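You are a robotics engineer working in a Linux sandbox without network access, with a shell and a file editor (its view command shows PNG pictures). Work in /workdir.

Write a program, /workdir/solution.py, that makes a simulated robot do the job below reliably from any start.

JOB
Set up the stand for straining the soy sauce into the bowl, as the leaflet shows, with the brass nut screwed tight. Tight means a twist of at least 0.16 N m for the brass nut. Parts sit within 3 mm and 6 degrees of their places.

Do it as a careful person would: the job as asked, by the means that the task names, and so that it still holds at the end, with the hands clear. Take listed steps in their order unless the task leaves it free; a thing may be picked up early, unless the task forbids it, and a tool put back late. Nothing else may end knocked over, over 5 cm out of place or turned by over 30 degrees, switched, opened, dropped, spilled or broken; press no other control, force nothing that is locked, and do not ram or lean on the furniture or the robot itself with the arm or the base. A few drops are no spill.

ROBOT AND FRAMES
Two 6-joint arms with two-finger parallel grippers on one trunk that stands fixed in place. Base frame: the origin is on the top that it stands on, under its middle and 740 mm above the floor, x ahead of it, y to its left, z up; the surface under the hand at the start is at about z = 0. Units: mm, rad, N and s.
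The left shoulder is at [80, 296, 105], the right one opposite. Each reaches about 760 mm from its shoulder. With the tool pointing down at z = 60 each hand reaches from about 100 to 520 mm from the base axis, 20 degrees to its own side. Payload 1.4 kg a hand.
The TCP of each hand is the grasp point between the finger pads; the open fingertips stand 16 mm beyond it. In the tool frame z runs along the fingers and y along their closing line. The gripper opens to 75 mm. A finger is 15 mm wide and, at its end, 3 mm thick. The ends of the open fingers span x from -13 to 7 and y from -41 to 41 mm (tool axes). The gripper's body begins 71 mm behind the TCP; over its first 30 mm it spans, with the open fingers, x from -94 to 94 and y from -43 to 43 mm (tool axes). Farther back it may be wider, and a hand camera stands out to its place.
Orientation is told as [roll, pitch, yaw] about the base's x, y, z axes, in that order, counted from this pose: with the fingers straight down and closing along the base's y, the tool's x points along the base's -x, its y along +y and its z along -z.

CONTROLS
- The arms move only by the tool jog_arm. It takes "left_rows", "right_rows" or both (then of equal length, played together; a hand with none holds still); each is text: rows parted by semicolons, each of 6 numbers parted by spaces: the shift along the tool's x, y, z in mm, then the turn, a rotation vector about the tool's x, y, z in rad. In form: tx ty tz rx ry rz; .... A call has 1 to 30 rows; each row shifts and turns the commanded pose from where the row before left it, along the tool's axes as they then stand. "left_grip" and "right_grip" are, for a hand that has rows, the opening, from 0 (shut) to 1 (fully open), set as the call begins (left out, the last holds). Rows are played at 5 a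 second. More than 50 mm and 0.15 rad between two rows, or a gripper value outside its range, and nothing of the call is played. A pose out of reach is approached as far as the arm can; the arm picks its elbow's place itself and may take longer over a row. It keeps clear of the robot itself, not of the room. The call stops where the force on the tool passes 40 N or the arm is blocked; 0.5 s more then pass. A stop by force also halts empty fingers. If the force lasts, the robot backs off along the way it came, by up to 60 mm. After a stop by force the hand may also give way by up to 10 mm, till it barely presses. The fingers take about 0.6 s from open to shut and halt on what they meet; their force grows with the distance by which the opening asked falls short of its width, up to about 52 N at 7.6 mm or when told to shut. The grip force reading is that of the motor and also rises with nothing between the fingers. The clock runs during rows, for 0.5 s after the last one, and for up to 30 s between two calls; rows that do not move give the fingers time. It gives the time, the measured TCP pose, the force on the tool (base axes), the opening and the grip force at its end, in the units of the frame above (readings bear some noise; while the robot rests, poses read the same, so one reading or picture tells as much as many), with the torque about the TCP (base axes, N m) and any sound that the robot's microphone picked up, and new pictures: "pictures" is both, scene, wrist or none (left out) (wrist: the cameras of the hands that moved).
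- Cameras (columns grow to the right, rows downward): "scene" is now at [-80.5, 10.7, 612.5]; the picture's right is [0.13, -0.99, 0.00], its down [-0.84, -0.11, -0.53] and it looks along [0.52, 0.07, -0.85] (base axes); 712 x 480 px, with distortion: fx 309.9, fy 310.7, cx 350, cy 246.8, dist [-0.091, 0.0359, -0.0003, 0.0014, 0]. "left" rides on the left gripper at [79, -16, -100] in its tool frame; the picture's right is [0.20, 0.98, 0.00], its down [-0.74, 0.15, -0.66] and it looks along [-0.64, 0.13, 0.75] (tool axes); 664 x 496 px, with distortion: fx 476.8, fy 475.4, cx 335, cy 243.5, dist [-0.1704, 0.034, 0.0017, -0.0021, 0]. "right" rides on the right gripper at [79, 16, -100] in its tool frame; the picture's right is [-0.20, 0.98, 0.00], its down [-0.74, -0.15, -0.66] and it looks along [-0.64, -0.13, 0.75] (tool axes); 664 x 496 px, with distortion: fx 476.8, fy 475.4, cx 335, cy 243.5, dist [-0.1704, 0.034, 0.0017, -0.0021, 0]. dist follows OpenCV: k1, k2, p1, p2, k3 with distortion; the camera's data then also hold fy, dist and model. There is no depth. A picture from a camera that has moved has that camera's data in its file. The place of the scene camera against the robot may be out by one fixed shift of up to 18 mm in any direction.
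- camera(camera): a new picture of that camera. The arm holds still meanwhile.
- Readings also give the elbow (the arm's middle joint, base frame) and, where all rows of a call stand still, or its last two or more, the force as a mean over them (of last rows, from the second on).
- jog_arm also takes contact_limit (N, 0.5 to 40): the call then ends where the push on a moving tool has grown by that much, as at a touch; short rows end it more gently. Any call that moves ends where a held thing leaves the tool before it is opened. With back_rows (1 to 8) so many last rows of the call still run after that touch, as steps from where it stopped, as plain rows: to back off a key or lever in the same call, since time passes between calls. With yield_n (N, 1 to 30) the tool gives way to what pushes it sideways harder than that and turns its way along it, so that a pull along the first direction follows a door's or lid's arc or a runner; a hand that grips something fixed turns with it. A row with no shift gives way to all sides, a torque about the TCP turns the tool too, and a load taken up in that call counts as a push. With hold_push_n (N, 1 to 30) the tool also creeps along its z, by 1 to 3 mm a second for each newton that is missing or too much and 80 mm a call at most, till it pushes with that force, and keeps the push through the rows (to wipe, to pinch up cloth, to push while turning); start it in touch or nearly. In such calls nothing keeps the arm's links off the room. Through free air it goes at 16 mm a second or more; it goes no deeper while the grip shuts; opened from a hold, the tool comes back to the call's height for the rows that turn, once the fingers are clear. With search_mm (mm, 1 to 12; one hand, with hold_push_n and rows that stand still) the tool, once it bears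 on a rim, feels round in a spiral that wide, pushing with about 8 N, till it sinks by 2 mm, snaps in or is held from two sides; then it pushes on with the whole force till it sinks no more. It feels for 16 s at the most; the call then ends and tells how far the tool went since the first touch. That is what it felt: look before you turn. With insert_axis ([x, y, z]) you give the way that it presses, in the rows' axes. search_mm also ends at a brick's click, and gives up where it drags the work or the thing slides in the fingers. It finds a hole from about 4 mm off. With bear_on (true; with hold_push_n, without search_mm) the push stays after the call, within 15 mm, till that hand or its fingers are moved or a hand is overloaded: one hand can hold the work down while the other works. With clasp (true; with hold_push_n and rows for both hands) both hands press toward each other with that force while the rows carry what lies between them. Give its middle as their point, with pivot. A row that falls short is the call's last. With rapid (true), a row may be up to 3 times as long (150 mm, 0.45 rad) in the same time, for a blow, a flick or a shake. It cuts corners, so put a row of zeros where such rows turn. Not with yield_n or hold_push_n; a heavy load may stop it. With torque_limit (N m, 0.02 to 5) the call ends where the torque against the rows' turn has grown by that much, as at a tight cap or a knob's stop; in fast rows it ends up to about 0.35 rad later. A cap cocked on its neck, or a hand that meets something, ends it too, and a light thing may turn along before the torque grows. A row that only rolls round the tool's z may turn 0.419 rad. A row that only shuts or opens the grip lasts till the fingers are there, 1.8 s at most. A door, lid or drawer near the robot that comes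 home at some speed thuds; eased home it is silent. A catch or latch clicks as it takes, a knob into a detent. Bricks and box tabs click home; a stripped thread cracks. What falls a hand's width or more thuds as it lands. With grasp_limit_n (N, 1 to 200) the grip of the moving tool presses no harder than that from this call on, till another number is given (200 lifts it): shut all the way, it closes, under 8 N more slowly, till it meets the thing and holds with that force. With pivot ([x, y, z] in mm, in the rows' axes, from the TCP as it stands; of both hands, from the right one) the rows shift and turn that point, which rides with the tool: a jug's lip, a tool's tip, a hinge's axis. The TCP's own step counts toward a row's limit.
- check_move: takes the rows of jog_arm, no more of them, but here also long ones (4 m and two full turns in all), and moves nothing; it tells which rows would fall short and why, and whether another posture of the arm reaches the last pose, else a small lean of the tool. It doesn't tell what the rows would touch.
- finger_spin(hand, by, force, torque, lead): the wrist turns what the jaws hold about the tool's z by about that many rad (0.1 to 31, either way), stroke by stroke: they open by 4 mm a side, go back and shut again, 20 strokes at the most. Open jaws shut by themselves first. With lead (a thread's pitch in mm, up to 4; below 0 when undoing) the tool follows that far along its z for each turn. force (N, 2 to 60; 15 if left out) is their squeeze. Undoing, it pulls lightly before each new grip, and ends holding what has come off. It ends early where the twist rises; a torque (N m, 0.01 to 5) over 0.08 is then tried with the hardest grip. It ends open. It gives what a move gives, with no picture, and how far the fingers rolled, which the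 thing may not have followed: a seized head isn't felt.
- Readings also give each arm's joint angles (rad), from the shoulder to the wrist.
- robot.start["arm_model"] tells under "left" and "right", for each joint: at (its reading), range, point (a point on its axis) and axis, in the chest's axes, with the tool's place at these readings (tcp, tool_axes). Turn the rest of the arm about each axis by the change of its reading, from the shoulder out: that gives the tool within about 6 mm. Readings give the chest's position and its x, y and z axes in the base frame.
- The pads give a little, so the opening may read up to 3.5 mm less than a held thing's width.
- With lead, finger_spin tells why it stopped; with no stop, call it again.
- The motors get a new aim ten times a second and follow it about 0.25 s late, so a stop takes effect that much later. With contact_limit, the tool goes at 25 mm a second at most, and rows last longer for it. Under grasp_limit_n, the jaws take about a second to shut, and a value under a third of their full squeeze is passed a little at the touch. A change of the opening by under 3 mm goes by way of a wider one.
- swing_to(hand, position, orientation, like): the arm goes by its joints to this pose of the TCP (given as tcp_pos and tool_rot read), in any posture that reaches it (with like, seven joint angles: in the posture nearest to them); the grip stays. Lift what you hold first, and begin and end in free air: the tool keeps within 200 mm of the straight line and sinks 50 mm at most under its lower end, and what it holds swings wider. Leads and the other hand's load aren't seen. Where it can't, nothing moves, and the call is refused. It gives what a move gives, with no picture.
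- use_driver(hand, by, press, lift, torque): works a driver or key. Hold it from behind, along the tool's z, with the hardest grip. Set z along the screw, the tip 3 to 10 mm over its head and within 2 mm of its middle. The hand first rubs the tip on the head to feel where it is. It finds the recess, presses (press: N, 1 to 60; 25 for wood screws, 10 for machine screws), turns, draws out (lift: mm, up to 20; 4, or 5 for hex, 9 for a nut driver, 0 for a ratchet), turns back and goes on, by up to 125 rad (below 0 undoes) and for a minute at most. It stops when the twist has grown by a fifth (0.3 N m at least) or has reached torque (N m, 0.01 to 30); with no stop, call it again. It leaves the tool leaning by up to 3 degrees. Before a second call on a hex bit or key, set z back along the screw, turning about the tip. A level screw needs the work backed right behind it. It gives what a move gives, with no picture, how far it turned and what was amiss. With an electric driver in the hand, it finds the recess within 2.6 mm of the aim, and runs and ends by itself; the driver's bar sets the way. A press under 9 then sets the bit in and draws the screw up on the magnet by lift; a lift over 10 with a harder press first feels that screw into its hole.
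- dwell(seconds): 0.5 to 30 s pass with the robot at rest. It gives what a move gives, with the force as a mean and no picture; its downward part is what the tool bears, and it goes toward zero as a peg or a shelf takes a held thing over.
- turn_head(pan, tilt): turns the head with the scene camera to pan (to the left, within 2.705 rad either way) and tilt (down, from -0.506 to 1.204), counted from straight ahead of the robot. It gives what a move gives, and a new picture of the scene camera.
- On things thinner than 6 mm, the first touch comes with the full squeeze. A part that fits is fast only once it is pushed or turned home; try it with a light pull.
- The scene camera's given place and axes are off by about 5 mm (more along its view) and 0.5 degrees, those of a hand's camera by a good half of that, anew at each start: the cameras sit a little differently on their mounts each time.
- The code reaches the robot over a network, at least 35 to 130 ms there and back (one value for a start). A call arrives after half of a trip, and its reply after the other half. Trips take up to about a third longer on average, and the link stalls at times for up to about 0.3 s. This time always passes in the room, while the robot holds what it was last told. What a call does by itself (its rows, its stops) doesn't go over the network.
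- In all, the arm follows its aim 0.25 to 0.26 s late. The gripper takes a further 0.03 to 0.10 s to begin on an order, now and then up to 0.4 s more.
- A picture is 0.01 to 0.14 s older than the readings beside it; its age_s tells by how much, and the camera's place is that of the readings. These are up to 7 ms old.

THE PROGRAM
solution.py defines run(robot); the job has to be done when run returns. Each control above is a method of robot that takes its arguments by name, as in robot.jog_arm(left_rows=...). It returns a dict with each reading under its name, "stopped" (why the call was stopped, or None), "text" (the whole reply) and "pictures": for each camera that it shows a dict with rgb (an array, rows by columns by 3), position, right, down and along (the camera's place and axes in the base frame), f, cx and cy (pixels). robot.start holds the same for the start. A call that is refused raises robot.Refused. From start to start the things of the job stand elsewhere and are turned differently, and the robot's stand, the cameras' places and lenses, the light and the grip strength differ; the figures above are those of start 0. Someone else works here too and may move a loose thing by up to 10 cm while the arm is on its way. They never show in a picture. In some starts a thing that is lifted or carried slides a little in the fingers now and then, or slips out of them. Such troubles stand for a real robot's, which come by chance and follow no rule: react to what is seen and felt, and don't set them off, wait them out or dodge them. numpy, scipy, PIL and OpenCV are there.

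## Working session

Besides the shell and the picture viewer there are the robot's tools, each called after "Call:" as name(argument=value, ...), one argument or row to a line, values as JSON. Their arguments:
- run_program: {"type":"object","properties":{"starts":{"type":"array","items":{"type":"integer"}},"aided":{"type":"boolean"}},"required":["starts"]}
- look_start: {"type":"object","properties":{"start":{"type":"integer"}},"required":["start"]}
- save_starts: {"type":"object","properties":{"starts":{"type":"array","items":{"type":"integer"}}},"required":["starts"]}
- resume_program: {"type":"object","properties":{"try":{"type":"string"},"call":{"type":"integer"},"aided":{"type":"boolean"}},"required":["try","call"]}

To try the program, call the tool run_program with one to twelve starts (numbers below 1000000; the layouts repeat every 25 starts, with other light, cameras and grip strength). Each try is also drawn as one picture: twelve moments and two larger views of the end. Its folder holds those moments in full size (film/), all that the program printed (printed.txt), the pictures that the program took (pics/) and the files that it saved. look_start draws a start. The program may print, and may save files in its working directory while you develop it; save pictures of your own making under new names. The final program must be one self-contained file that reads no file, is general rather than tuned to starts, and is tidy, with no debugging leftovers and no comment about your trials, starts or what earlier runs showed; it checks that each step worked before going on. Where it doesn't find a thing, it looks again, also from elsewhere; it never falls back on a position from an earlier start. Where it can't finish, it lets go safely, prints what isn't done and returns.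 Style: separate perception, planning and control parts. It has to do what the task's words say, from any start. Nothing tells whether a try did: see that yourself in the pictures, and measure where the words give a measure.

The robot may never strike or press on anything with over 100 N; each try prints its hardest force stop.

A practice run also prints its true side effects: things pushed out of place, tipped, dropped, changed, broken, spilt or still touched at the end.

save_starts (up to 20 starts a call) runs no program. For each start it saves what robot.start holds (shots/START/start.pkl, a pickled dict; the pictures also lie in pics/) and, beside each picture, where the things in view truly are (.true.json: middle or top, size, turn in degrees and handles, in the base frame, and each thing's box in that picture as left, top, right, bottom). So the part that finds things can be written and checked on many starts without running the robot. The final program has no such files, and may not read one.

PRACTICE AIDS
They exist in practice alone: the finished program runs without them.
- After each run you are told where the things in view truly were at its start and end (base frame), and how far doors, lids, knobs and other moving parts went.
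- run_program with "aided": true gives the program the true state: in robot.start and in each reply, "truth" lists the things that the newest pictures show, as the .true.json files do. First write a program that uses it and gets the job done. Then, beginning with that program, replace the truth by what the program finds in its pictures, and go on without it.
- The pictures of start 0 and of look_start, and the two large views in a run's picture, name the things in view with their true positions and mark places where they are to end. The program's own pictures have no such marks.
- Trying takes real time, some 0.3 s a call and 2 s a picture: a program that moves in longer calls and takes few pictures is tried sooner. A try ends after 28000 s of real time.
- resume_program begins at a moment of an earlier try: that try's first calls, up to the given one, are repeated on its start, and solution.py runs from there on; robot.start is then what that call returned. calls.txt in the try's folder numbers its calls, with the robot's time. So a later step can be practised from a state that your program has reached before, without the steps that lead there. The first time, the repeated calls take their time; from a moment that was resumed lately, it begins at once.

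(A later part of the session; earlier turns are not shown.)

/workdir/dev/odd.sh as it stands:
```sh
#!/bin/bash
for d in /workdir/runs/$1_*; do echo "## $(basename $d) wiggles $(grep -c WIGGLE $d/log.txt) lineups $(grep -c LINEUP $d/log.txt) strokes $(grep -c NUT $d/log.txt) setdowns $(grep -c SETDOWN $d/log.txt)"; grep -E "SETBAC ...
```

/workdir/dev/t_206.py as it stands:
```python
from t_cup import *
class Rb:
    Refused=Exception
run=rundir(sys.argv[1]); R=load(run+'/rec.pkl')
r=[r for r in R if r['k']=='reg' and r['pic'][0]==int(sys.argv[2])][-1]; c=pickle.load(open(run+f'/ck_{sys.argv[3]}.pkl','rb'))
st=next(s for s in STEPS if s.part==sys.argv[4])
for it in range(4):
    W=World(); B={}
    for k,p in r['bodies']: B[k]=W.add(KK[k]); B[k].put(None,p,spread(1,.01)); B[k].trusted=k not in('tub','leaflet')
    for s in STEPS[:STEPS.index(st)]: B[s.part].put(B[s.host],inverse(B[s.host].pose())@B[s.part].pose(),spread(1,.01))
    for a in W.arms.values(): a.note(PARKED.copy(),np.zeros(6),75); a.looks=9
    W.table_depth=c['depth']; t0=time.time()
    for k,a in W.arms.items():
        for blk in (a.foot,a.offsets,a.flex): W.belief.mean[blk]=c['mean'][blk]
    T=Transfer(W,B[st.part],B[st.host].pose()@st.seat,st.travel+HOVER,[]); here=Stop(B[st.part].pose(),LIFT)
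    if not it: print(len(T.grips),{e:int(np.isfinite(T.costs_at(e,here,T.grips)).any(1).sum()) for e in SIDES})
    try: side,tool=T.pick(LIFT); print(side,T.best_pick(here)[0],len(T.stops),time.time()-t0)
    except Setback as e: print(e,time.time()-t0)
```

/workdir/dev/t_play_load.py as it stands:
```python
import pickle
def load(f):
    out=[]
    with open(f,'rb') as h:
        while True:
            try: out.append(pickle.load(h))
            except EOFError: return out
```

Call:
run_program(
  starts=[300,301,302,307,308,309,312,314,324,305,311,313],
)

```text
start 300: the program ran to its end; ended at 1506 s after 627 calls; force stops 0; side effects: none; picture: runs/029_start300/film.png
truly, at the start (base frame, mm): catch bowl middle [133.0, -111.0, 21.0], turned -105.0 degrees; square post middle [450.0, 235.0, 113.0], turned -90.0 degrees; ring arm middle [359.0, 466.0, 29.0], turned 22.0 degrees; steel funnel middle [465.0, -66.0, 47.0], turned 143.0 degrees; gauze disc middle [451.0, -296.0, 24.0], turned 18.0 degrees; red spacer middle [496.0, 170.0, 10.0], turned -70.0 degrees; ring arm middle [363.0, 315.0, 30.0], turned -90.0 degrees; strainer cup middle [280.0, -116.0, 30.0], turned 90.0 degrees; seed basket middle [240.0, -355.0, 17.0], turned -18.0 degrees; brass nut middle [240.0, 325.0, 17.0], turned 39.0 degrees; teal t-shirt middle [437.0, -435.0, 41.0]; blue board middle [365.0, -180.0, 16.0], turned -90.0 degrees; green board middle [365.0, 320.0, 17.0], turned -90.0 degrees; washing tub middle [445.0, -440.0, 35.0], turned 0.0 degrees; slate base middle [360.0, 70.0, 30.0], turned -90.0 degrees; blue straining cloth middle [591.0, 332.0, 15.0]
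truly, at the end (base frame, mm): catch bowl middle [325.0, 69.0, 41.0], turned -62.0 degrees; square post middle [429.0, 70.0, 125.0], turned -90.0 degrees; ring arm middle [366.0, 70.0, 191.0], turned -90.0 degrees; steel funnel middle [325.0, 70.0, 89.0], turned 132.0 degrees; gauze disc middle [325.0, 69.0, 129.0], turned 96.0 degrees; red spacer middle [429.0, 70.0, 160.0], turned -1.0 degrees; ring arm middle [367.0, 70.0, 127.0], turned -90.0 degrees; strainer cup middle [325.0, 42.0, 170.0], turned -90.0 degrees; seed basket middle [324.0, 71.0, 194.0], turned 85.0 degrees; brass nut middle [428.0, 70.0, 223.0], turned -31.0 degrees
gauze disc: it seems 1.1 mm and 4 degrees off its seat
end 627 calls 1506s real 3194s

start 301: the program ran to its end; ended at 1662 s after 643 calls; force stops 0; side effects: none; picture: runs/029_start301/film.png
truly, at the start (base frame, mm): catch bowl middle [444.0, -259.0, 29.0], turned 75.0 degrees; square post middle [450.0, 235.0, 113.0], turned -90.0 degrees; ring arm middle [402.0, 458.0, 30.0], turned 128.0 degrees; steel funnel middle [459.0, -71.0, 47.0], turned -145.0 degrees; gauze disc middle [248.0, -290.0, 24.0], turned 37.0 degrees; red spacer middle [219.0, 100.0, 10.0], turned -72.0 degrees; ring arm middle [363.0, 315.0, 30.0], turned -90.0 degrees; strainer cup middle [196.0, -151.0, 22.0], turned -148.0 degrees; seed basket middle [469.0, -157.0, 25.0], turned -88.0 degrees; brass nut middle [397.0, 179.0, 12.0], turned 39.0 degrees; green board middle [365.0, 320.0, 17.0], turned -90.0 degrees; teal t-shirt middle [437.0, -435.0, 41.0]; blue board middle [369.0, -177.0, 16.0], turned -92.0 degrees; washing tub middle [445.0, -440.0, 35.0], turned 0.0 degrees; slate base middle [360.0,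 70.0, 30.0], turned -90.0 degrees; straining stand leaflet middle [620.0, -120.0, 133.0], turned -90.0 degrees
truly, at the end (base frame, mm): catch bowl middle [324.0, 69.0, 41.0], turned 122.0 degrees; ring arm middle [366.0, 70.0, 191.0], turned -90.0 degrees; steel funnel middle [326.0, 70.0, 89.0], turned -113.0 degrees; gauze disc middle [326.0, 70.0, 129.0], turned 129.0 degrees; red spacer middle [429.0, 70.0, 160.0], turned -2.0 degrees; ring arm middle [367.0, 70.0, 127.0], turned -90.0 degrees; strainer cup middle [324.0, 41.0, 170.0], turned -90.0 degrees; seed basket middle [324.0, 70.0, 194.0], turned -14.0 degrees; brass nut middle [428.0, 70.0, 223.0], turned 107.0 degrees
end 643 calls 1662s real 3559s

start 302: the program ran to its end; ended at 1393 s after 612 calls; force stops 0; side effects: none; picture: runs/029_start302/film.png
truly, at the start (base frame, mm): catch bowl middle [438.0, -262.0, 29.0], turned 14.0 degrees; square post middle [434.0, 246.0, 113.0], turned -88.0 degrees; ring arm middle [348.0, 432.0, 30.0], turned -82.0 degrees; steel funnel middle [458.0, -57.0, 47.0], turned -14.0 degrees; gauze disc middle [364.0, -84.0, 24.0], turned 24.0 degrees; red spacer middle [228.0, 166.0, 12.0], turned 89.0 degrees; ring arm middle [343.0, 323.0, 30.0], turned -88.0 degrees; strainer cup middle [194.0, -178.0, 22.0], turned -144.0 degrees; seed basket middle [315.0, -288.0, 25.0], turned -55.0 degrees; brass nut middle [206.0, 85.0, 9.0], turned 40.0 degrees; green board middle [346.0, 328.0, 17.0], turned -88.0 degrees; blue board middle [365.0, -180.0, 16.0], turned -90.0 degrees; teal t-shirt middle [437.0, -435.0, 41.0]; washing tub middle [445.0, -440.0, 35.0], turned 0.0 degrees; slate base middle [360.0, 70.0, 30.0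], turned -90.0 degrees; straining stand leaflet middle [618.0, -104.0, 133.0], turned -88.0 degrees
truly, at the end (base frame, mm): catch bowl middle [323.0, 71.0, 41.0], turned 77.0 degrees; ring arm middle [366.0, 70.0, 191.0], turned -90.0 degrees; steel funnel middle [326.0, 69.0, 89.0], turned 19.0 degrees; gauze disc middle [326.0, 69.0, 129.0], turned 11.0 degrees; red spacer middle [429.0, 70.0, 160.0], turned -90.0 degrees; ring arm middle [367.0, 70.0, 127.0], turned -90.0 degrees; strainer cup middle [324.0, 41.0, 170.0], turned -90.0 degrees; seed basket middle [325.0, 70.0, 194.0], turned 20.0 degrees; brass nut middle [428.0, 70.0, 223.0], turned 83.0 degrees
end 612 calls 1393s real 3076s

start 307: the program ran to its end; ended at 1541 s after 661 calls; force stops 0; side effects: none; picture: runs/029_start307/film.png
truly, at the start (base frame, mm): catch bowl middle [384.0, -162.0, 29.0], turned -109.0 degrees; square post middle [450.0, 235.0, 113.0], turned -90.0 degrees; ring arm middle [376.0, 560.0, 22.0], turned 122.0 degrees; steel funnel middle [263.0, -347.0, 20.0], turned 120.0 degrees; gauze disc middle [197.0, 78.0, 16.0], turned 66.0 degrees; red spacer middle [185.0, 168.0, 10.0], turned 108.0 degrees; ring arm middle [371.0, 336.0, 30.0], turned 1.0 degrees; strainer cup middle [144.0, -96.0, 22.0], turned -115.0 degrees; seed basket middle [225.0, -225.0, 23.0], turned 83.0 degrees; brass nut middle [259.0, 183.0, 13.0], turned 13.0 degrees; green board middle [365.0, 320.0, 17.0], turned -90.0 degrees; teal t-shirt middle [437.0, -435.0, 41.0]; blue board middle [365.0, -180.0, 16.0], turned -90.0 degrees; washing tub middle [445.0, -440.0, 35.0], turned 0.0 degrees; slate base middle [360.0, 70.0, 30.0], turned -90.0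 degrees; straining stand leaflet middle [621.0, -114.0, 133.0], turned -90.0 degrees
truly, at the end (base frame, mm): catch bowl middle [325.0, 71.0, 41.0], turned -79.0 degrees; square post middle [429.0, 70.0, 125.0], turned -90.0 degrees; ring arm middle [367.0, 70.0, 127.0], turned -90.0 degrees; steel funnel middle [326.0, 70.0, 89.0], turned -140.0 degrees; gauze disc middle [326.0, 70.0, 129.0], turned 98.0 degrees; red spacer middle [428.0, 70.0, 160.0], turned 90.0 degrees; ring arm middle [366.0, 70.0, 191.0], turned -90.0 degrees; strainer cup middle [324.0, 42.0, 170.0], turned -91.0 degrees; seed basket middle [324.0, 69.0, 194.0], turned 127.0 degrees; brass nut middle [428.0, 70.0, 223.0], turned 56.0 degrees
end 661 calls 1541s real 3263s

start 308: the program ran to its end; ended at 1580 s after 663 calls; force stops 0; side effects: none; picture: runs/029_start308/film.png
truly, at the start (base frame, mm): catch bowl middle [420.0, -485.0, 29.0], turned -90.0 degrees; square post middle [450.0, -15.0, 113.0], turned -90.0 degrees; ring arm middle [295.0, 186.0, 30.0], turned -122.0 degrees; steel funnel middle [447.0, -333.0, 47.0], turned 135.0 degrees; gauze disc middle [351.0, -328.0, 24.0], turned 98.0 degrees; red spacer middle [192.0, 1.0, 10.0], turned 7.0 degrees; ring arm middle [363.0, 65.0, 30.0], turned -90.0 degrees; strainer cup middle [220.0, -465.0, 30.0], turned -137.0 degrees; seed basket middle [246.0, -595.0, 17.0], turned -58.0 degrees; brass nut middle [398.0, 1.0, 17.0], turned -75.0 degrees; slate base middle [360.0, -180.0, 30.0], turned -90.0 degrees; blue board middle [365.0, -430.0, 16.0], turned -90.0 degrees; straining stand leaflet middle [610.0, -364.0, 133.0], turned -89.0 degrees; green board middle [365.0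, 70.0, 17.0], turned -90.0 degrees; white muslin middle [631.0, 277.0, 17.0]; blue straining cloth middle [591.0, 82.0, 15.0]
truly, at the end (base frame, mm): catch bowl middle [326.0, -179.0, 41.0], turned -29.0 degrees; square post middle [429.0, -180.0, 125.0], turned -90.0 degrees; ring arm middle [367.0, -180.0, 127.0], turned -90.0 degrees; steel funnel middle [326.0, -180.0, 89.0], turned -20.0 degrees; gauze disc middle [326.0, -180.0, 129.0], turned 127.0 degrees; red spacer middle [429.0, -180.0, 160.0], turned -89.0 degrees; ring arm middle [366.0, -180.0, 191.0], turned -90.0 degrees; strainer cup middle [325.0, -208.0, 170.0], turned -90.0 degrees; seed basket middle [325.0, -180.0, 194.0], turned 16.0 degrees; brass nut middle [428.0, -180.0, 223.0], turned -106.0 degrees
end 663 calls 1580s real 3428s

start 309: the program ran to its end; ended at 754 s after 231 calls; force stops 0; side effects: none; picture: runs/029_start309/film.png
truly, at the start (base frame, mm): catch bowl middle [437.0, -299.0, 29.0], turned -104.0 degrees; square post middle [450.0, 135.0, 113.0], turned -90.0 degrees; ring arm middle [365.0, 330.0, 30.0], turned -74.0 degrees; steel funnel middle [374.0, -169.0, 47.0], turned -157.0 degrees; gauze disc middle [160.0, -257.0, 16.0], turned -3.0 degrees; red spacer middle [250.0, 138.0, 18.0], turned -93.0 degrees; ring arm middle [363.0, 215.0, 30.0], turned -90.0 degrees; strainer cup middle [206.0, -153.0, 22.0], turned 2.0 degrees; seed basket middle [236.0, -403.0, 25.0], turned 27.0 degrees; brass nut middle [198.0, 92.0, 9.0], turned 79.0 degrees; blue board middle [365.0, -280.0, 16.0], turned -90.0 degrees; green board middle [365.0, 220.0, 17.0], turned -90.0 degrees; blue straining cloth middle [591.0, 232.0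, 15.0]; straining stand leaflet middle [622.0, -215.0, 133.0], turned -89.0 degrees; teal t-shirt middle [437.0, -535.0, 41.0]; washing tub middle [445.0, -540.0, 35.0], turned 0.0 degrees
truly, at the end (base frame, mm): catch bowl middle [325.0, -30.0, 41.0], turned -64.0 degrees; square post middle [429.0, -31.0, 125.0], turned -90.0 degrees; ring arm middle [365.0, 330.0, 30.0], turned -74.0 degrees; steel funnel middle [325.0, -30.0, 89.0], turned 101.0 degrees; gauze disc middle [160.0, -257.0, 16.0], turned -3.0 degrees; red spacer middle [250.0, 138.0, 18.0], turned -93.0 degrees; ring arm middle [367.0, -31.0, 127.0], turned -90.0 degrees; strainer cup middle [206.0, -153.0, 22.0], turned 2.0 degrees; seed basket middle [236.0, -403.0, 25.0], turned 27.0 degrees; brass nut middle [198.0, 92.0, 9.0], turned 79.0 degrees
gauze disc: no way was found to take it up
gauze disc: no way was found to take it up
gauze disc: no way was found to take it up
gauze disc: no way was found to take it up
gauze disc: no way was found to take it up
gauze disc: no way was found to take it up
gauze disc: no way was found to take it up
Stopped: the gauze disc could not be fitted.  Not done: gauze disc, spacer, upper arm, nut, cup, basket.
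end 231 calls 754s real 2798s

start 312: the program ran to its end; ended at 1638 s after 713 calls; force stops 0; side effects: none; picture: runs/029_start312/film.png
truly, at the start (base frame, mm): catch bowl middle [399.0, -358.0, 29.0], turned -4.0 degrees; square post middle [450.0, 135.0, 113.0], turned -90.0 degrees; ring arm middle [189.0, 169.0, 22.0], turned -2.0 degrees; steel funnel middle [455.0, -160.0, 47.0], turned 138.0 degrees; red spacer middle [372.0, 72.0, 13.0], turned 24.0 degrees; ring arm middle [363.0, 215.0, 30.0], turned -90.0 degrees; strainer cup middle [182.0, -264.0, 22.0], turned -19.0 degrees; seed basket middle [475.0, -260.0, 25.0], turned -57.0 degrees; brass nut middle [346.0, 317.0, 17.0], turned 4.0 degrees; blue board middle [365.0, -280.0, 16.0], turned -90.0 degrees; green board middle [365.0, 220.0, 17.0], turned -90.0 degrees; straining stand leaflet middle [620.0, -220.0, 133.0], turned -90.0 degrees; blue straining cloth middle [591.0, 232.0, 15.0]; teal t-shirt middle [437.0, -535.0, 41.0]; washing tub middle [445.0, -540.0, 35.0], turned 0.0 degrees; slate base middle [360.0, -30.0, 30.0], turned -90.0 degrees
truly, at the end (base frame, mm): catch bowl middle [324.0, -29.0, 41.0], turned 61.0 degrees; square post middle [429.0, -30.0, 125.0], turned -90.0 degrees; ring arm middle [366.0, -31.0, 191.0], turned -90.0 degrees; steel funnel middle [326.0, -30.0, 89.0], turned 164.0 degrees; gauze disc middle [326.0, -31.0, 129.0], turned -34.0 degrees; red spacer middle [429.0, -31.0, 160.0], turned 90.0 degrees; ring arm middle [367.0, -30.0, 127.0], turned -90.0 degrees; strainer cup middle [324.0, -60.0, 170.0], turned -90.0 degrees; seed basket middle [323.0, -31.0, 194.0], turned -10.0 degrees; brass nut middle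 [428.0, -31.0, 223.0], turned -44.0 degrees
end 713 calls 1638s real 3499s

start 314: the program ran to its end; ended at 1449 s after 641 calls; force stops 0; side effects: none; picture: runs/029_start314/film.png
truly, at the start (base frame, mm): catch bowl middle [420.0, -535.0, 29.0], turned -90.0 degrees; square post middle [450.0, -65.0, 113.0], turned -90.0 degrees; ring arm middle [206.0, -36.0, 26.0], turned 180.0 degrees; steel funnel middle [192.0, -346.0, 39.0], turned 12.0 degrees; gauze disc middle [319.0, -398.0, 24.0], turned -59.0 degrees; red spacer middle [311.0, -66.0, 18.0], turned 36.0 degrees; ring arm middle [363.0, 15.0, 30.0], turned -90.0 degrees; strainer cup middle [203.0, -504.0, 22.0], turned -88.0 degrees; seed basket middle [325.0, -529.0, 25.0], turned -14.0 degrees; brass nut middle [320.0, 226.0, 9.0], turned -122.0 degrees; blue board middle [365.0, -480.0, 16.0], turned -90.0 degrees; white muslin middle [631.0, 227.0, 17.0]; green board middle [365.0, 20.0, 17.0], turned -90.0 degrees; blue straining cloth middle [591.0, 32.0, 15.0]; teal t-shirt middle [437.0, -735.0, 41.0]; washing tub middle [445.0, -740.0, 35.0], turned 0.0 degrees
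truly, at the end (base frame, mm): catch bowl middle [325.0, -230.0, 41.0], turned -43.0 degrees; square post middle [429.0, -230.0, 125.0], turned -90.0 degrees; ring arm middle [366.0, -230.0, 191.0], turned -90.0 degrees; steel funnel middle [325.0, -230.0, 89.0], turned 67.0 degrees; gauze disc middle [325.0, -230.0, 129.0], turned -47.0 degrees; red spacer middle [429.0, -230.0, 160.0], turned 0.0 degrees; ring arm middle [367.0, -230.0, 127.0], turned -90.0 degrees; strainer cup middle [323.0, -259.0, 170.0], turned -89.0 degrees; seed basket middle [323.0, -229.0, 194.0], turned 48.0 degrees; brass nut middle [428.0, -230.0, 223.0], turned 180.0 degrees
end 641 calls 1449s real 3156s

start 324: the program ran to its end; ended at 1861 s after 767 calls; force stops 0; side effects: none; picture: runs/029_start324/film.png
truly, at the start (base frame, mm): catch bowl middle [317.0, -359.0, 29.0], turned 129.0 degrees; square post middle [445.0, 136.0, 113.0], turned -90.0 degrees; ring arm middle [444.0, 396.0, 27.0], turned -179.0 degrees; steel funnel middle [470.0, -210.0, 47.0], turned 33.0 degrees; gauze disc middle [353.0, -180.0, 24.0], turned 84.0 degrees; red spacer middle [361.0, 375.0, 12.0], turned -16.0 degrees; ring arm middle [358.0, 216.0, 30.0], turned -90.0 degrees; strainer cup middle [280.0, -216.0, 30.0], turned 90.0 degrees; seed basket middle [127.0, -188.0, 17.0], turned -26.0 degrees; brass nut middle [270.0, 69.0, 15.0], turned -5.0 degrees; blue board middle [365.0, -280.0, 16.0], turned -90.0 degrees; green board middle [360.0, 221.0, 17.0], turned -90.0 degrees; blue straining cloth middle [591.0, 232.0, 15.0]; straining stand leaflet middle [626.0, -209.0, 133.0], turned -90.0 degrees; teal t-shirt middle [437.0, -535.0, 41.0];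 washing tub middle [445.0, -540.0, 35.0], turned 0.0 degrees
truly, at the end (base frame, mm): catch bowl middle [326.0, -29.0, 41.0], turned -161.0 degrees; square post middle [429.0, -30.0, 125.0], turned -90.0 degrees; ring arm middle [367.0, -30.0, 127.0], turned -90.0 degrees; steel funnel middle [325.0, -29.0, 89.0], turned -68.0 degrees; gauze disc middle [323.0, -30.0, 129.0], turned 95.0 degrees; red spacer middle [429.0, -29.0, 160.0], turned 179.0 degrees; ring arm middle [366.0, -29.0, 191.0], turned -90.0 degrees; strainer cup middle [324.0, -58.0, 171.0], turned -90.0 degrees; seed basket middle [324.0, -29.0, 194.0], turned -113.0 degrees; brass nut middle [428.0, -29.0, 223.0], turned -78.0 degrees
nut: the right arm was stopped: stopped in row 29 (right hand): the held thing left the tool; the commanded pose is now the measured one
basket: the right arm was stopped: a row fell short
basket: the right arm was stopped: a row fell short
end 767 calls 1861s real 3830s

start 305: the program ran to its end; ended at 1610 s after 684 calls; force stops 0; side effects: none; picture: runs/029_start305/film.png
truly, at the start (base frame, mm): catch bowl middle [420.0, -35.0, 29.0], turned -90.0 degrees; square post middle [420.0, 459.0, 113.0], turned -84.0 degrees; ring arm middle [343.0, 682.0, 28.0], turned 114.0 degrees; steel funnel middle [363.0, 75.0, 47.0], turned -16.0 degrees; gauze disc middle [294.0, -81.0, 24.0], turned 147.0 degrees; red spacer middle [515.0, 334.0, 10.0], turned 59.0 degrees; ring arm middle [324.0, 529.0, 30.0], turned -84.0 degrees; strainer cup middle [201.0, 124.0, 19.0], turned 164.0 degrees; seed basket middle [174.0, -89.0, 17.0], turned 74.0 degrees; brass nut middle [333.0, 397.0, 13.0], turned -64.0 degrees; teal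 t-shirt middle [437.0, -235.0, 41.0]; slate base middle [360.0, 270.0, 30.0], turned -90.0 degrees; washing tub middle [445.0, -240.0, 35.0], turned 0.0 degrees; green board middle [326.0, 534.0, 17.0], turned -84.0 degrees; blue board middle [365.0, 20.0, 16.0], turned -90.0 degrees; straining stand leaflet middle [620.0, 80.0, 133.0], turned -90.0 degrees
truly, at the end (base frame, mm): catch bowl middle [326.0, 270.0, 41.0], turned -57.0 degrees; square post middle [429.0, 270.0, 125.0], turned -90.0 degrees; ring arm middle [367.0, 270.0, 127.0], turned -90.0 degrees; steel funnel middle [326.0, 270.0, 89.0], turned 48.0 degrees; gauze disc middle [326.0, 270.0, 129.0], turned -159.0 degrees; red spacer middle [429.0, 270.0, 160.0], turned 90.0 degrees; ring arm middle [366.0, 270.0, 191.0], turned -90.0 degrees; strainer cup middle [323.0, 241.0, 170.0], turned -91.0 degrees; seed basket middle [323.0, 270.0, 194.0], turned 148.0 degrees; brass nut middle [428.0, 270.0, 223.0], turned 8.0 degrees
funnel: the left arm was stopped: stopped in row 5 (left hand): the held thing left the tool; the commanded pose is now the measured one
cup: the left arm was stopped: a row fell short
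cup: the left arm was stopped: stopped in row 10 (left hand): the held thing left the tool; the commanded pose is now the measured one
end 684 calls 1610s real 3351s

start 311: the program ran to its end; ended at 1614 s after 686 calls; force stops 0; side effects: none; picture: runs/029_start311/film.png
truly, at the start (base frame, mm): catch bowl middle [426.0, -521.0, 29.0], turned 171.0 degrees; square post middle [437.0, -15.0, 113.0], turned -90.0 degrees; ring arm middle [323.0, 265.0, 22.0], turned -125.0 degrees; steel funnel middle [432.0, -328.0, 47.0], turned 14.0 degrees; gauze disc middle [186.0, -222.0, 16.0], turned -135.0 degrees; red spacer middle [525.0, -94.0, 10.0], turned -68.0 degrees; ring arm middle [217.0, 83.0, 30.0], turned -115.0 degrees; strainer cup middle [245.0, -354.0, 34.0], turned -19.0 degrees; seed basket middle [243.0, -558.0, 25.0], turned -114.0 degrees; brass nut middle [179.0, -115.0, 9.0], turned -173.0 degrees; slate base middle [360.0, -180.0, 30.0], turned -90.0 degrees; blue board middle [365.0, -430.0, 16.0], turned -90.0 degrees; straining stand leaflet middle [620.0, -370.0, 133.0], turned -90.0 degrees; white muslin middle [631.0, 277.0, 17.0]; green board middle [351.0, 69.0, 17.0], turned -90.0 degrees; blue straining cloth middle [591.0, 82.0, 15.0]
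truly, at the end (base frame, mm): catch bowl middle [326.0, -180.0, 41.0], turned -141.0 degrees; square post middle [429.0, -180.0, 125.0], turned -90.0 degrees; ring arm middle [366.0, -180.0, 191.0], turned -90.0 degrees; steel funnel middle [325.0, -181.0, 89.0], turned -105.0 degrees; gauze disc middle [326.0, -181.0, 129.0], turned 166.0 degrees; red spacer middle [429.0, -180.0, 160.0], turned -90.0 degrees; ring arm middle [367.0, -180.0, 127.0], turned -90.0 degrees; strainer cup middle [326.0, -209.0, 170.0], turned -88.0 degrees; seed basket middle [325.0, -180.0, 194.0], turned -25.0 degrees; brass nut middle [428.0, -180.0, 223.0], turned 171.0 degrees
end 686 calls 1614s real 3503s

start 313: the program ran to its end; ended at 1688 s after 683 calls; force stops 0; side effects: none; picture: runs/029_start313/film.png
truly, at the start (base frame, mm): catch bowl middle [453.0, -362.0, 29.0], turned 94.0 degrees; square post middle [444.0, 148.0, 113.0], turned -89.0 degrees; ring arm middle [256.0, 352.0, 30.0], turned -123.0 degrees; steel funnel middle [452.0, -220.0, 47.0], turned -137.0 degrees; gauze disc middle [316.0, -252.0, 24.0], turned -111.0 degrees; red spacer middle [178.0, -91.0, 10.0], turned 2.0 degrees; ring arm middle [335.0, 172.0, 30.0], turned 30.0 degrees; strainer cup middle [225.0, -178.0, 29.0], turned 90.0 degrees; seed basket middle [272.0, -385.0, 25.0], turned -26.0 degrees; brass nut middle [182.0, -3.0, 9.0], turned 101.0 degrees; blue board middle [361.0, -273.0, 16.0], turned -91.0 degrees; green board middle [357.0, 231.0, 17.0], turned -89.0 degrees; blue straining cloth middle [591.0, 232.0, 15.0]; straining stand leaflet middle [620.0, -220.0, 133.0], turned -90.0 degrees; teal t-shirt middle [437.0, -535.0,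 41.0]; washing tub middle [445.0, -540.0, 35.0], turned 0.0 degrees
truly, at the end (base frame, mm): catch bowl middle [324.0, -29.0, 41.0], turned 157.0 degrees; square post middle [429.0, -30.0, 125.0], turned -90.0 degrees; ring arm middle [367.0, -30.0, 127.0], turned -90.0 degrees; steel funnel middle [326.0, -30.0, 89.0], turned -75.0 degrees; gauze disc middle [326.0, -31.0, 129.0], turned -62.0 degrees; red spacer middle [429.0, -30.0, 160.0], turned 1.0 degrees; ring arm middle [366.0, -30.0, 191.0], turned -90.0 degrees; strainer cup middle [325.0, -58.0, 170.0], turned -89.0 degrees; seed basket middle [325.0, -29.0, 194.0], turned 63.0 degrees; brass nut middle [428.0, -30.0, 223.0], turned 82.0 degrees
cup: it is not where it was
end 683 calls 1688s real 3539s
```

```bash
cd /workdir; dev/odd.sh 029; cd dev; grep -E "reg \(" ../runs/029_start309/log.txt | tail -8 | cut -c1-150
```

```text
## 029_start300 wiggles 0 lineups 10 strokes 28 setdowns 1
[244 553s] SETBACK it seems 1.1 mm and 4 degrees off its seat
[244 553s] SEEKSEAT gauze disc
[246 557s] RELOCATE gauze disc True [  1.2   0.1   0.2  10.8 -16.3 -12.4]
[248 568s] SEEKSEAT -> True [  0.4  -0.8   0.9   4.5 -16.4  -0. ]
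## 029_start301 wiggles 1 lineups 10 strokes 28 setdowns 1
[52 298s] SEEK funnel False
[627 1620s] RELOCATE basket True [  0.3  -1.    0.2 -23.1  -7.9  -7.1]
## 029_start302 wiggles 2 lineups 10 strokes 27 setdowns 0
## 029_start305 wiggles 2 lineups 10 strokes 29 setdowns 1
[82 226s] SEEK spacer False
[217 514s] SETBACK the left arm was stopped: stopped in row 5 (left hand): the held thing left the tool; the commanded pose is now the measu
[590 1399s] SETBACK the left arm was stopped: a row fell short
[605 1422s] SETBACK the left arm was stopped: stopped in row 10 (left hand): the held thing left the tool; the commanded pose is now the mea
## 029_start307 wiggles 3 lineups 10 strokes 29 setdowns 1
## 029_start308 wiggles 3 lineups 10 strokes 28 setdowns 2
## 029_start309 wiggles 3 lineups 4 strokes 0 setdowns 0
[219 516s] SETBACK no way was found to take it up
[222 557s] SETBACK no way was found to take it up
[224 590s] SETBACK no way was found to take it up
[225 590s] SETBACK no way was found to take it up
[227 652s] SETBACK no way was found to take it up
[228 652s] SETBACK no way was found to take it up
[229 652s] SETBACK no way was found to take it up
[229 652s] SETBACK the gauze disc could not be fitted
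## 029_start311 wiggles 4 lineups 10 strokes 29 setdowns 3
[417 940s] RELOCATE nut True [ -0.6  -0.5   0.  -19.4   3.8  -0.2]
## 029_start312 wiggles 8 lineups 11 strokes 27 setdowns 2
## 029_start313 wiggles 5 lineups 10 strokes 27 setdowns 2
[33 98s] ORIENT False 0
[277 711s] RELOCATE gauze disc True [  1.   -0.4  -1.2 -24.6   1.6   2.2]
[572 1417s] SETBACK it is not where it was
## 029_start314 wiggles 6 lineups 10 strokes 28 setdowns 1
## 029_start324 wiggles 7 lineups 10 strokes 28 setdowns 4
[27 80s] ORIENT False 0
[407 963s] SETBACK the right arm was stopped: stopped in row 29 (right hand): the held thing left the tool; the commanded pose is now the me
[700 1697s] SETBACK the right arm was stopped: a row fell short
[705 1717s] SETBACK the right arm was stopped: a row fell short
[750 1818s] RELOCATE basket True [  0.   -0.4  -0.4 -12.6  -3.3   0.3]
[225 590s]   reg (225, 'left') [0. 0. 0. 0. 0. 0.] 0.5s blue bo:0.31 basket:0.10 cup:0.19 
[225 590s]   reg (225, 'left') [-0.2  0.  -0.1  0.1  0.3 -0.5] 0.2s gauze d:0.86 
[227 652s]   reg (227, 'left') [-0.   0.4  0.2  0.1  3.5  0.8] 0.8s blue bo:0.61 basket:0.83 cup:0.67 
[227 652s]   reg (227, 'left') [ 0.  0.  0.  0. -0.  0.] 1.2s gauze d:0.83 
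[228 652s]   reg (228, 'left') [ 0.5 -0.1 -0.1 -0.4  0.5  0.3] 0.3s blue bo:0.80 basket:0.71 cup:0.63 
[228 652s]   reg (228, 'left') [ 0. -0.  0. -0. -0.  0.] 0.5s gauze d:0.82 
[229 652s]   reg (229, 'left') [ 0.2 -0.  -0.2 -0.1  0.1 -0.3] 0.4s blue bo:0.77 basket:0.84 cup:0.64 
[229 652s]   reg (229, 'left') [-0.  0. -0.  0.  0. -0.] 0.2s gauze d:0.80 
```

```bash
cd /workdir/dev; python3 show.py 029_start309 221 229; python3 t_206.py 029_start309 229 funnel "gauze disc" 2>&1 | head -3; for a in "305 584 608" "324 690 712"; do set -- $a; echo; awk -F'[][ ]' -v a=$2 -v b=$3 '$2>=a && $2<=b' ../runs/029_start$1/log.txt | grep -v "SLIP\| reg " | cut -c1-170; done
```

```text
114 {'left': 0, 'right': 40}
right 2.9423021785178656 1 3.9409048557281494
right 2.9423021785178656 1 3.0324103832244873

[584 1382s] glide left [-31.3 -30.   25. ] err [ 0.8  0.2  2.3 -6.  -6.9 10.3] F [-2.3, 4.4, -4.4] 46.8
[585 1382s] seat nut False [-2.7 -3.1  0.8  9.2  3.4  0. ]
[586 1389s] travel left 2 [-0.57, -0.43, 2.14, 0.64, 0.76, 1.5] short [-4.4 -4.6  0.7 -2.8  3.2 13.9]
[586 1389s] aim left [435.7 278.  214.2] dir [0.74, -0.36, -0.56] range 199
[587 1389s] seat nut True [ 0.1  0.2  0.4 10.   6.3  0. ]
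[587 1389s] DONE nut real 2987s
[587 1389s] CHECKPOINT nut 587
[587 1389s] ===== cup
[588 1394s] opening left 75.0 -> 75.1 0.0
[590 1399s] SETBACK the left arm was stopped: a row fell short
[591 1400s] opening left 75.0 -> 75.1 0.0
[592 1403s] travel left 2 [-0.88, -0.37, 2.23, 1.06, -0.17, 1.5] short [ 3.1 -2.1 -0.9 -2.7  2.7  5. ]
[594 1406s] glide left [  2.7  -8.6 -28.2] err [ 0.6  1.6 -0.4  3.3 -3.5  2.9] F [1.8, 1.0, 2.9] 75.1
[594 1406s] trim 0 err [ 0.6  1.6 -0.4] [ 3.3 -3.5  2.9] bias [ 0.1 -1.1 -3.   3.6 -0.8  2. ] f [1.45, 1.03, 0.91, 0.93, 1.48, 1.22]
[596 1409s] glide left [  0.2  -7.2 -19.4] err [-0.4 -1.8  1.6 -6.6  0.7  5.1] F [1.0, 0.9, 1.5] 75.1
[599 1412s] trim 3 err [-0.6 -0.7 -1.3] [4.4 5.8 3.5] bias [ 4.6 -2.5 -1.2  2.  -1.8  5.1] f [1.56, 1.13, 0.95, 0.88, 1.44, 1.09]
[600 1412s] trim 0 err [-0.5  0.5 -1.3] [9.2 4.2 5.3] bias [ 4.6 -2.5 -1.2  2.  -1.8  5.1] f [1.56, 1.13, 0.95, 0.88, 1.44, 1.09]
[601 1415s] opening left 0.0 -> 56.9 28.8
[602 1416s] glide left [ 0.  0. 30.] err [  2.    0.5   1.1 -11.9   0.7   1.3] F [-1.3, -0.9, -4.1] 56.9
[603 1416s] hold cup True tcp [-1.5 -2.6 47.9] z [0.2, 0.32, -0.93] | off [ 152.4  -91.3 -108.2] [ -20.4 -313.3] yaw -1849
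[604 1421s] STOPPED stopped in row 10 (left hand): the held thing left the tool; the commanded pose is now the measured one
[605 1422s] SETBACK the left arm was stopped: stopped in row 10 (left hand): the held thing left the tool; the commanded pose is now the measured one
[606 1423s] opening left 0.0 -> 0.0 46.2
[608 1425s] opening left 75.0 -> 75.1 0.0

[691 1672s] opening right 75.0 -> 74.6 0.2
[692 1673s] glide right [  6.5 -33.5  36.6] err [-1.1  2.6  1.5  8.8 -2.7 -0.2] F [-6.2, 0.5, -3.6] 74.6
[693 1673s] ORIENT True 0
[694 1673s] seat cup True [-0.5 -0.2  0.4 -5.1 12.4 -4. ]
[694 1673s] DONE cup real 3622s
[694 1673s] CHECKPOINT cup 694
[694 1673s] ===== basket
[695 1687s] travel left 2 [0.0, -0.6, 1.45, 0.7, 0.0, 0.0] short [-46.6 -20.6  53.9 -50.8  24.3 -38.4]
[696 1688s] opening right 67.8 -> 67.4 0.1
[697 1694s] travel right 3 [1.36, -0.88, 2.48, 1.22, -0.27, 0.86] short [19.   3.3  2.7 -5.8 -5.  24.5]
[700 1697s] SETBACK the right arm was stopped: a row fell short
[701 1713s] travel left 2 [0.0, -0.6, 1.45, 0.7, 0.0, 0.0] short [  1.1  -6.9  19.1 -23.6 -12.4 -12.6]
[702 1714s] opening right 67.8 -> 67.4 0.1
[705 1717s] SETBACK the right arm was stopped: a row fell short
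[706 1731s] opening right 67.8 -> 67.4 0.1
[707 1734s] travel right 2 [0.81, -0.07, 2.18, 1.3, 0.12, 0.32] short [ -8.8 -12.5   8.9  -2.7   7.1  -9.6]
[709 1737s] glide right [ -9.2  -6.8 -28.2] err [-2.6 -2.3 -1.2 -9.3  6.5 -6.5] F [2.0, 3.1, 1.1] 67.4
[710 1738s] trim 1 err [ 0.9  0.8 -0.5] [ 5.6 -2.2  3. ] bias [ 3.  -3.1  1.4  0.7 -2.4  1.9] f [1.45, 0.71, 0.94, 1.28, 1.25, 1.11]
[712 1740s] glide right [ -6.8  -4.  -18. ] err [-3.2 -0.9 -0.2 -0.  -1.3  2.4] F [1.8, -1.1, 2.0] 67.4Traceback (most recent call last):
  File "/workdir/dev/show.py", line 15, in <module>
    key=[k for k in M if k[0]==n][0]; v=View(pic(run,*M[key])); rr=[r for r in R if r['k']=='reg' and r['pic'][0]==n]; sc=2 if zoom else 1
        ~~~~~~~~~~~~~~~~~~~~~~~~~^^^
IndexError: list index out of range
```

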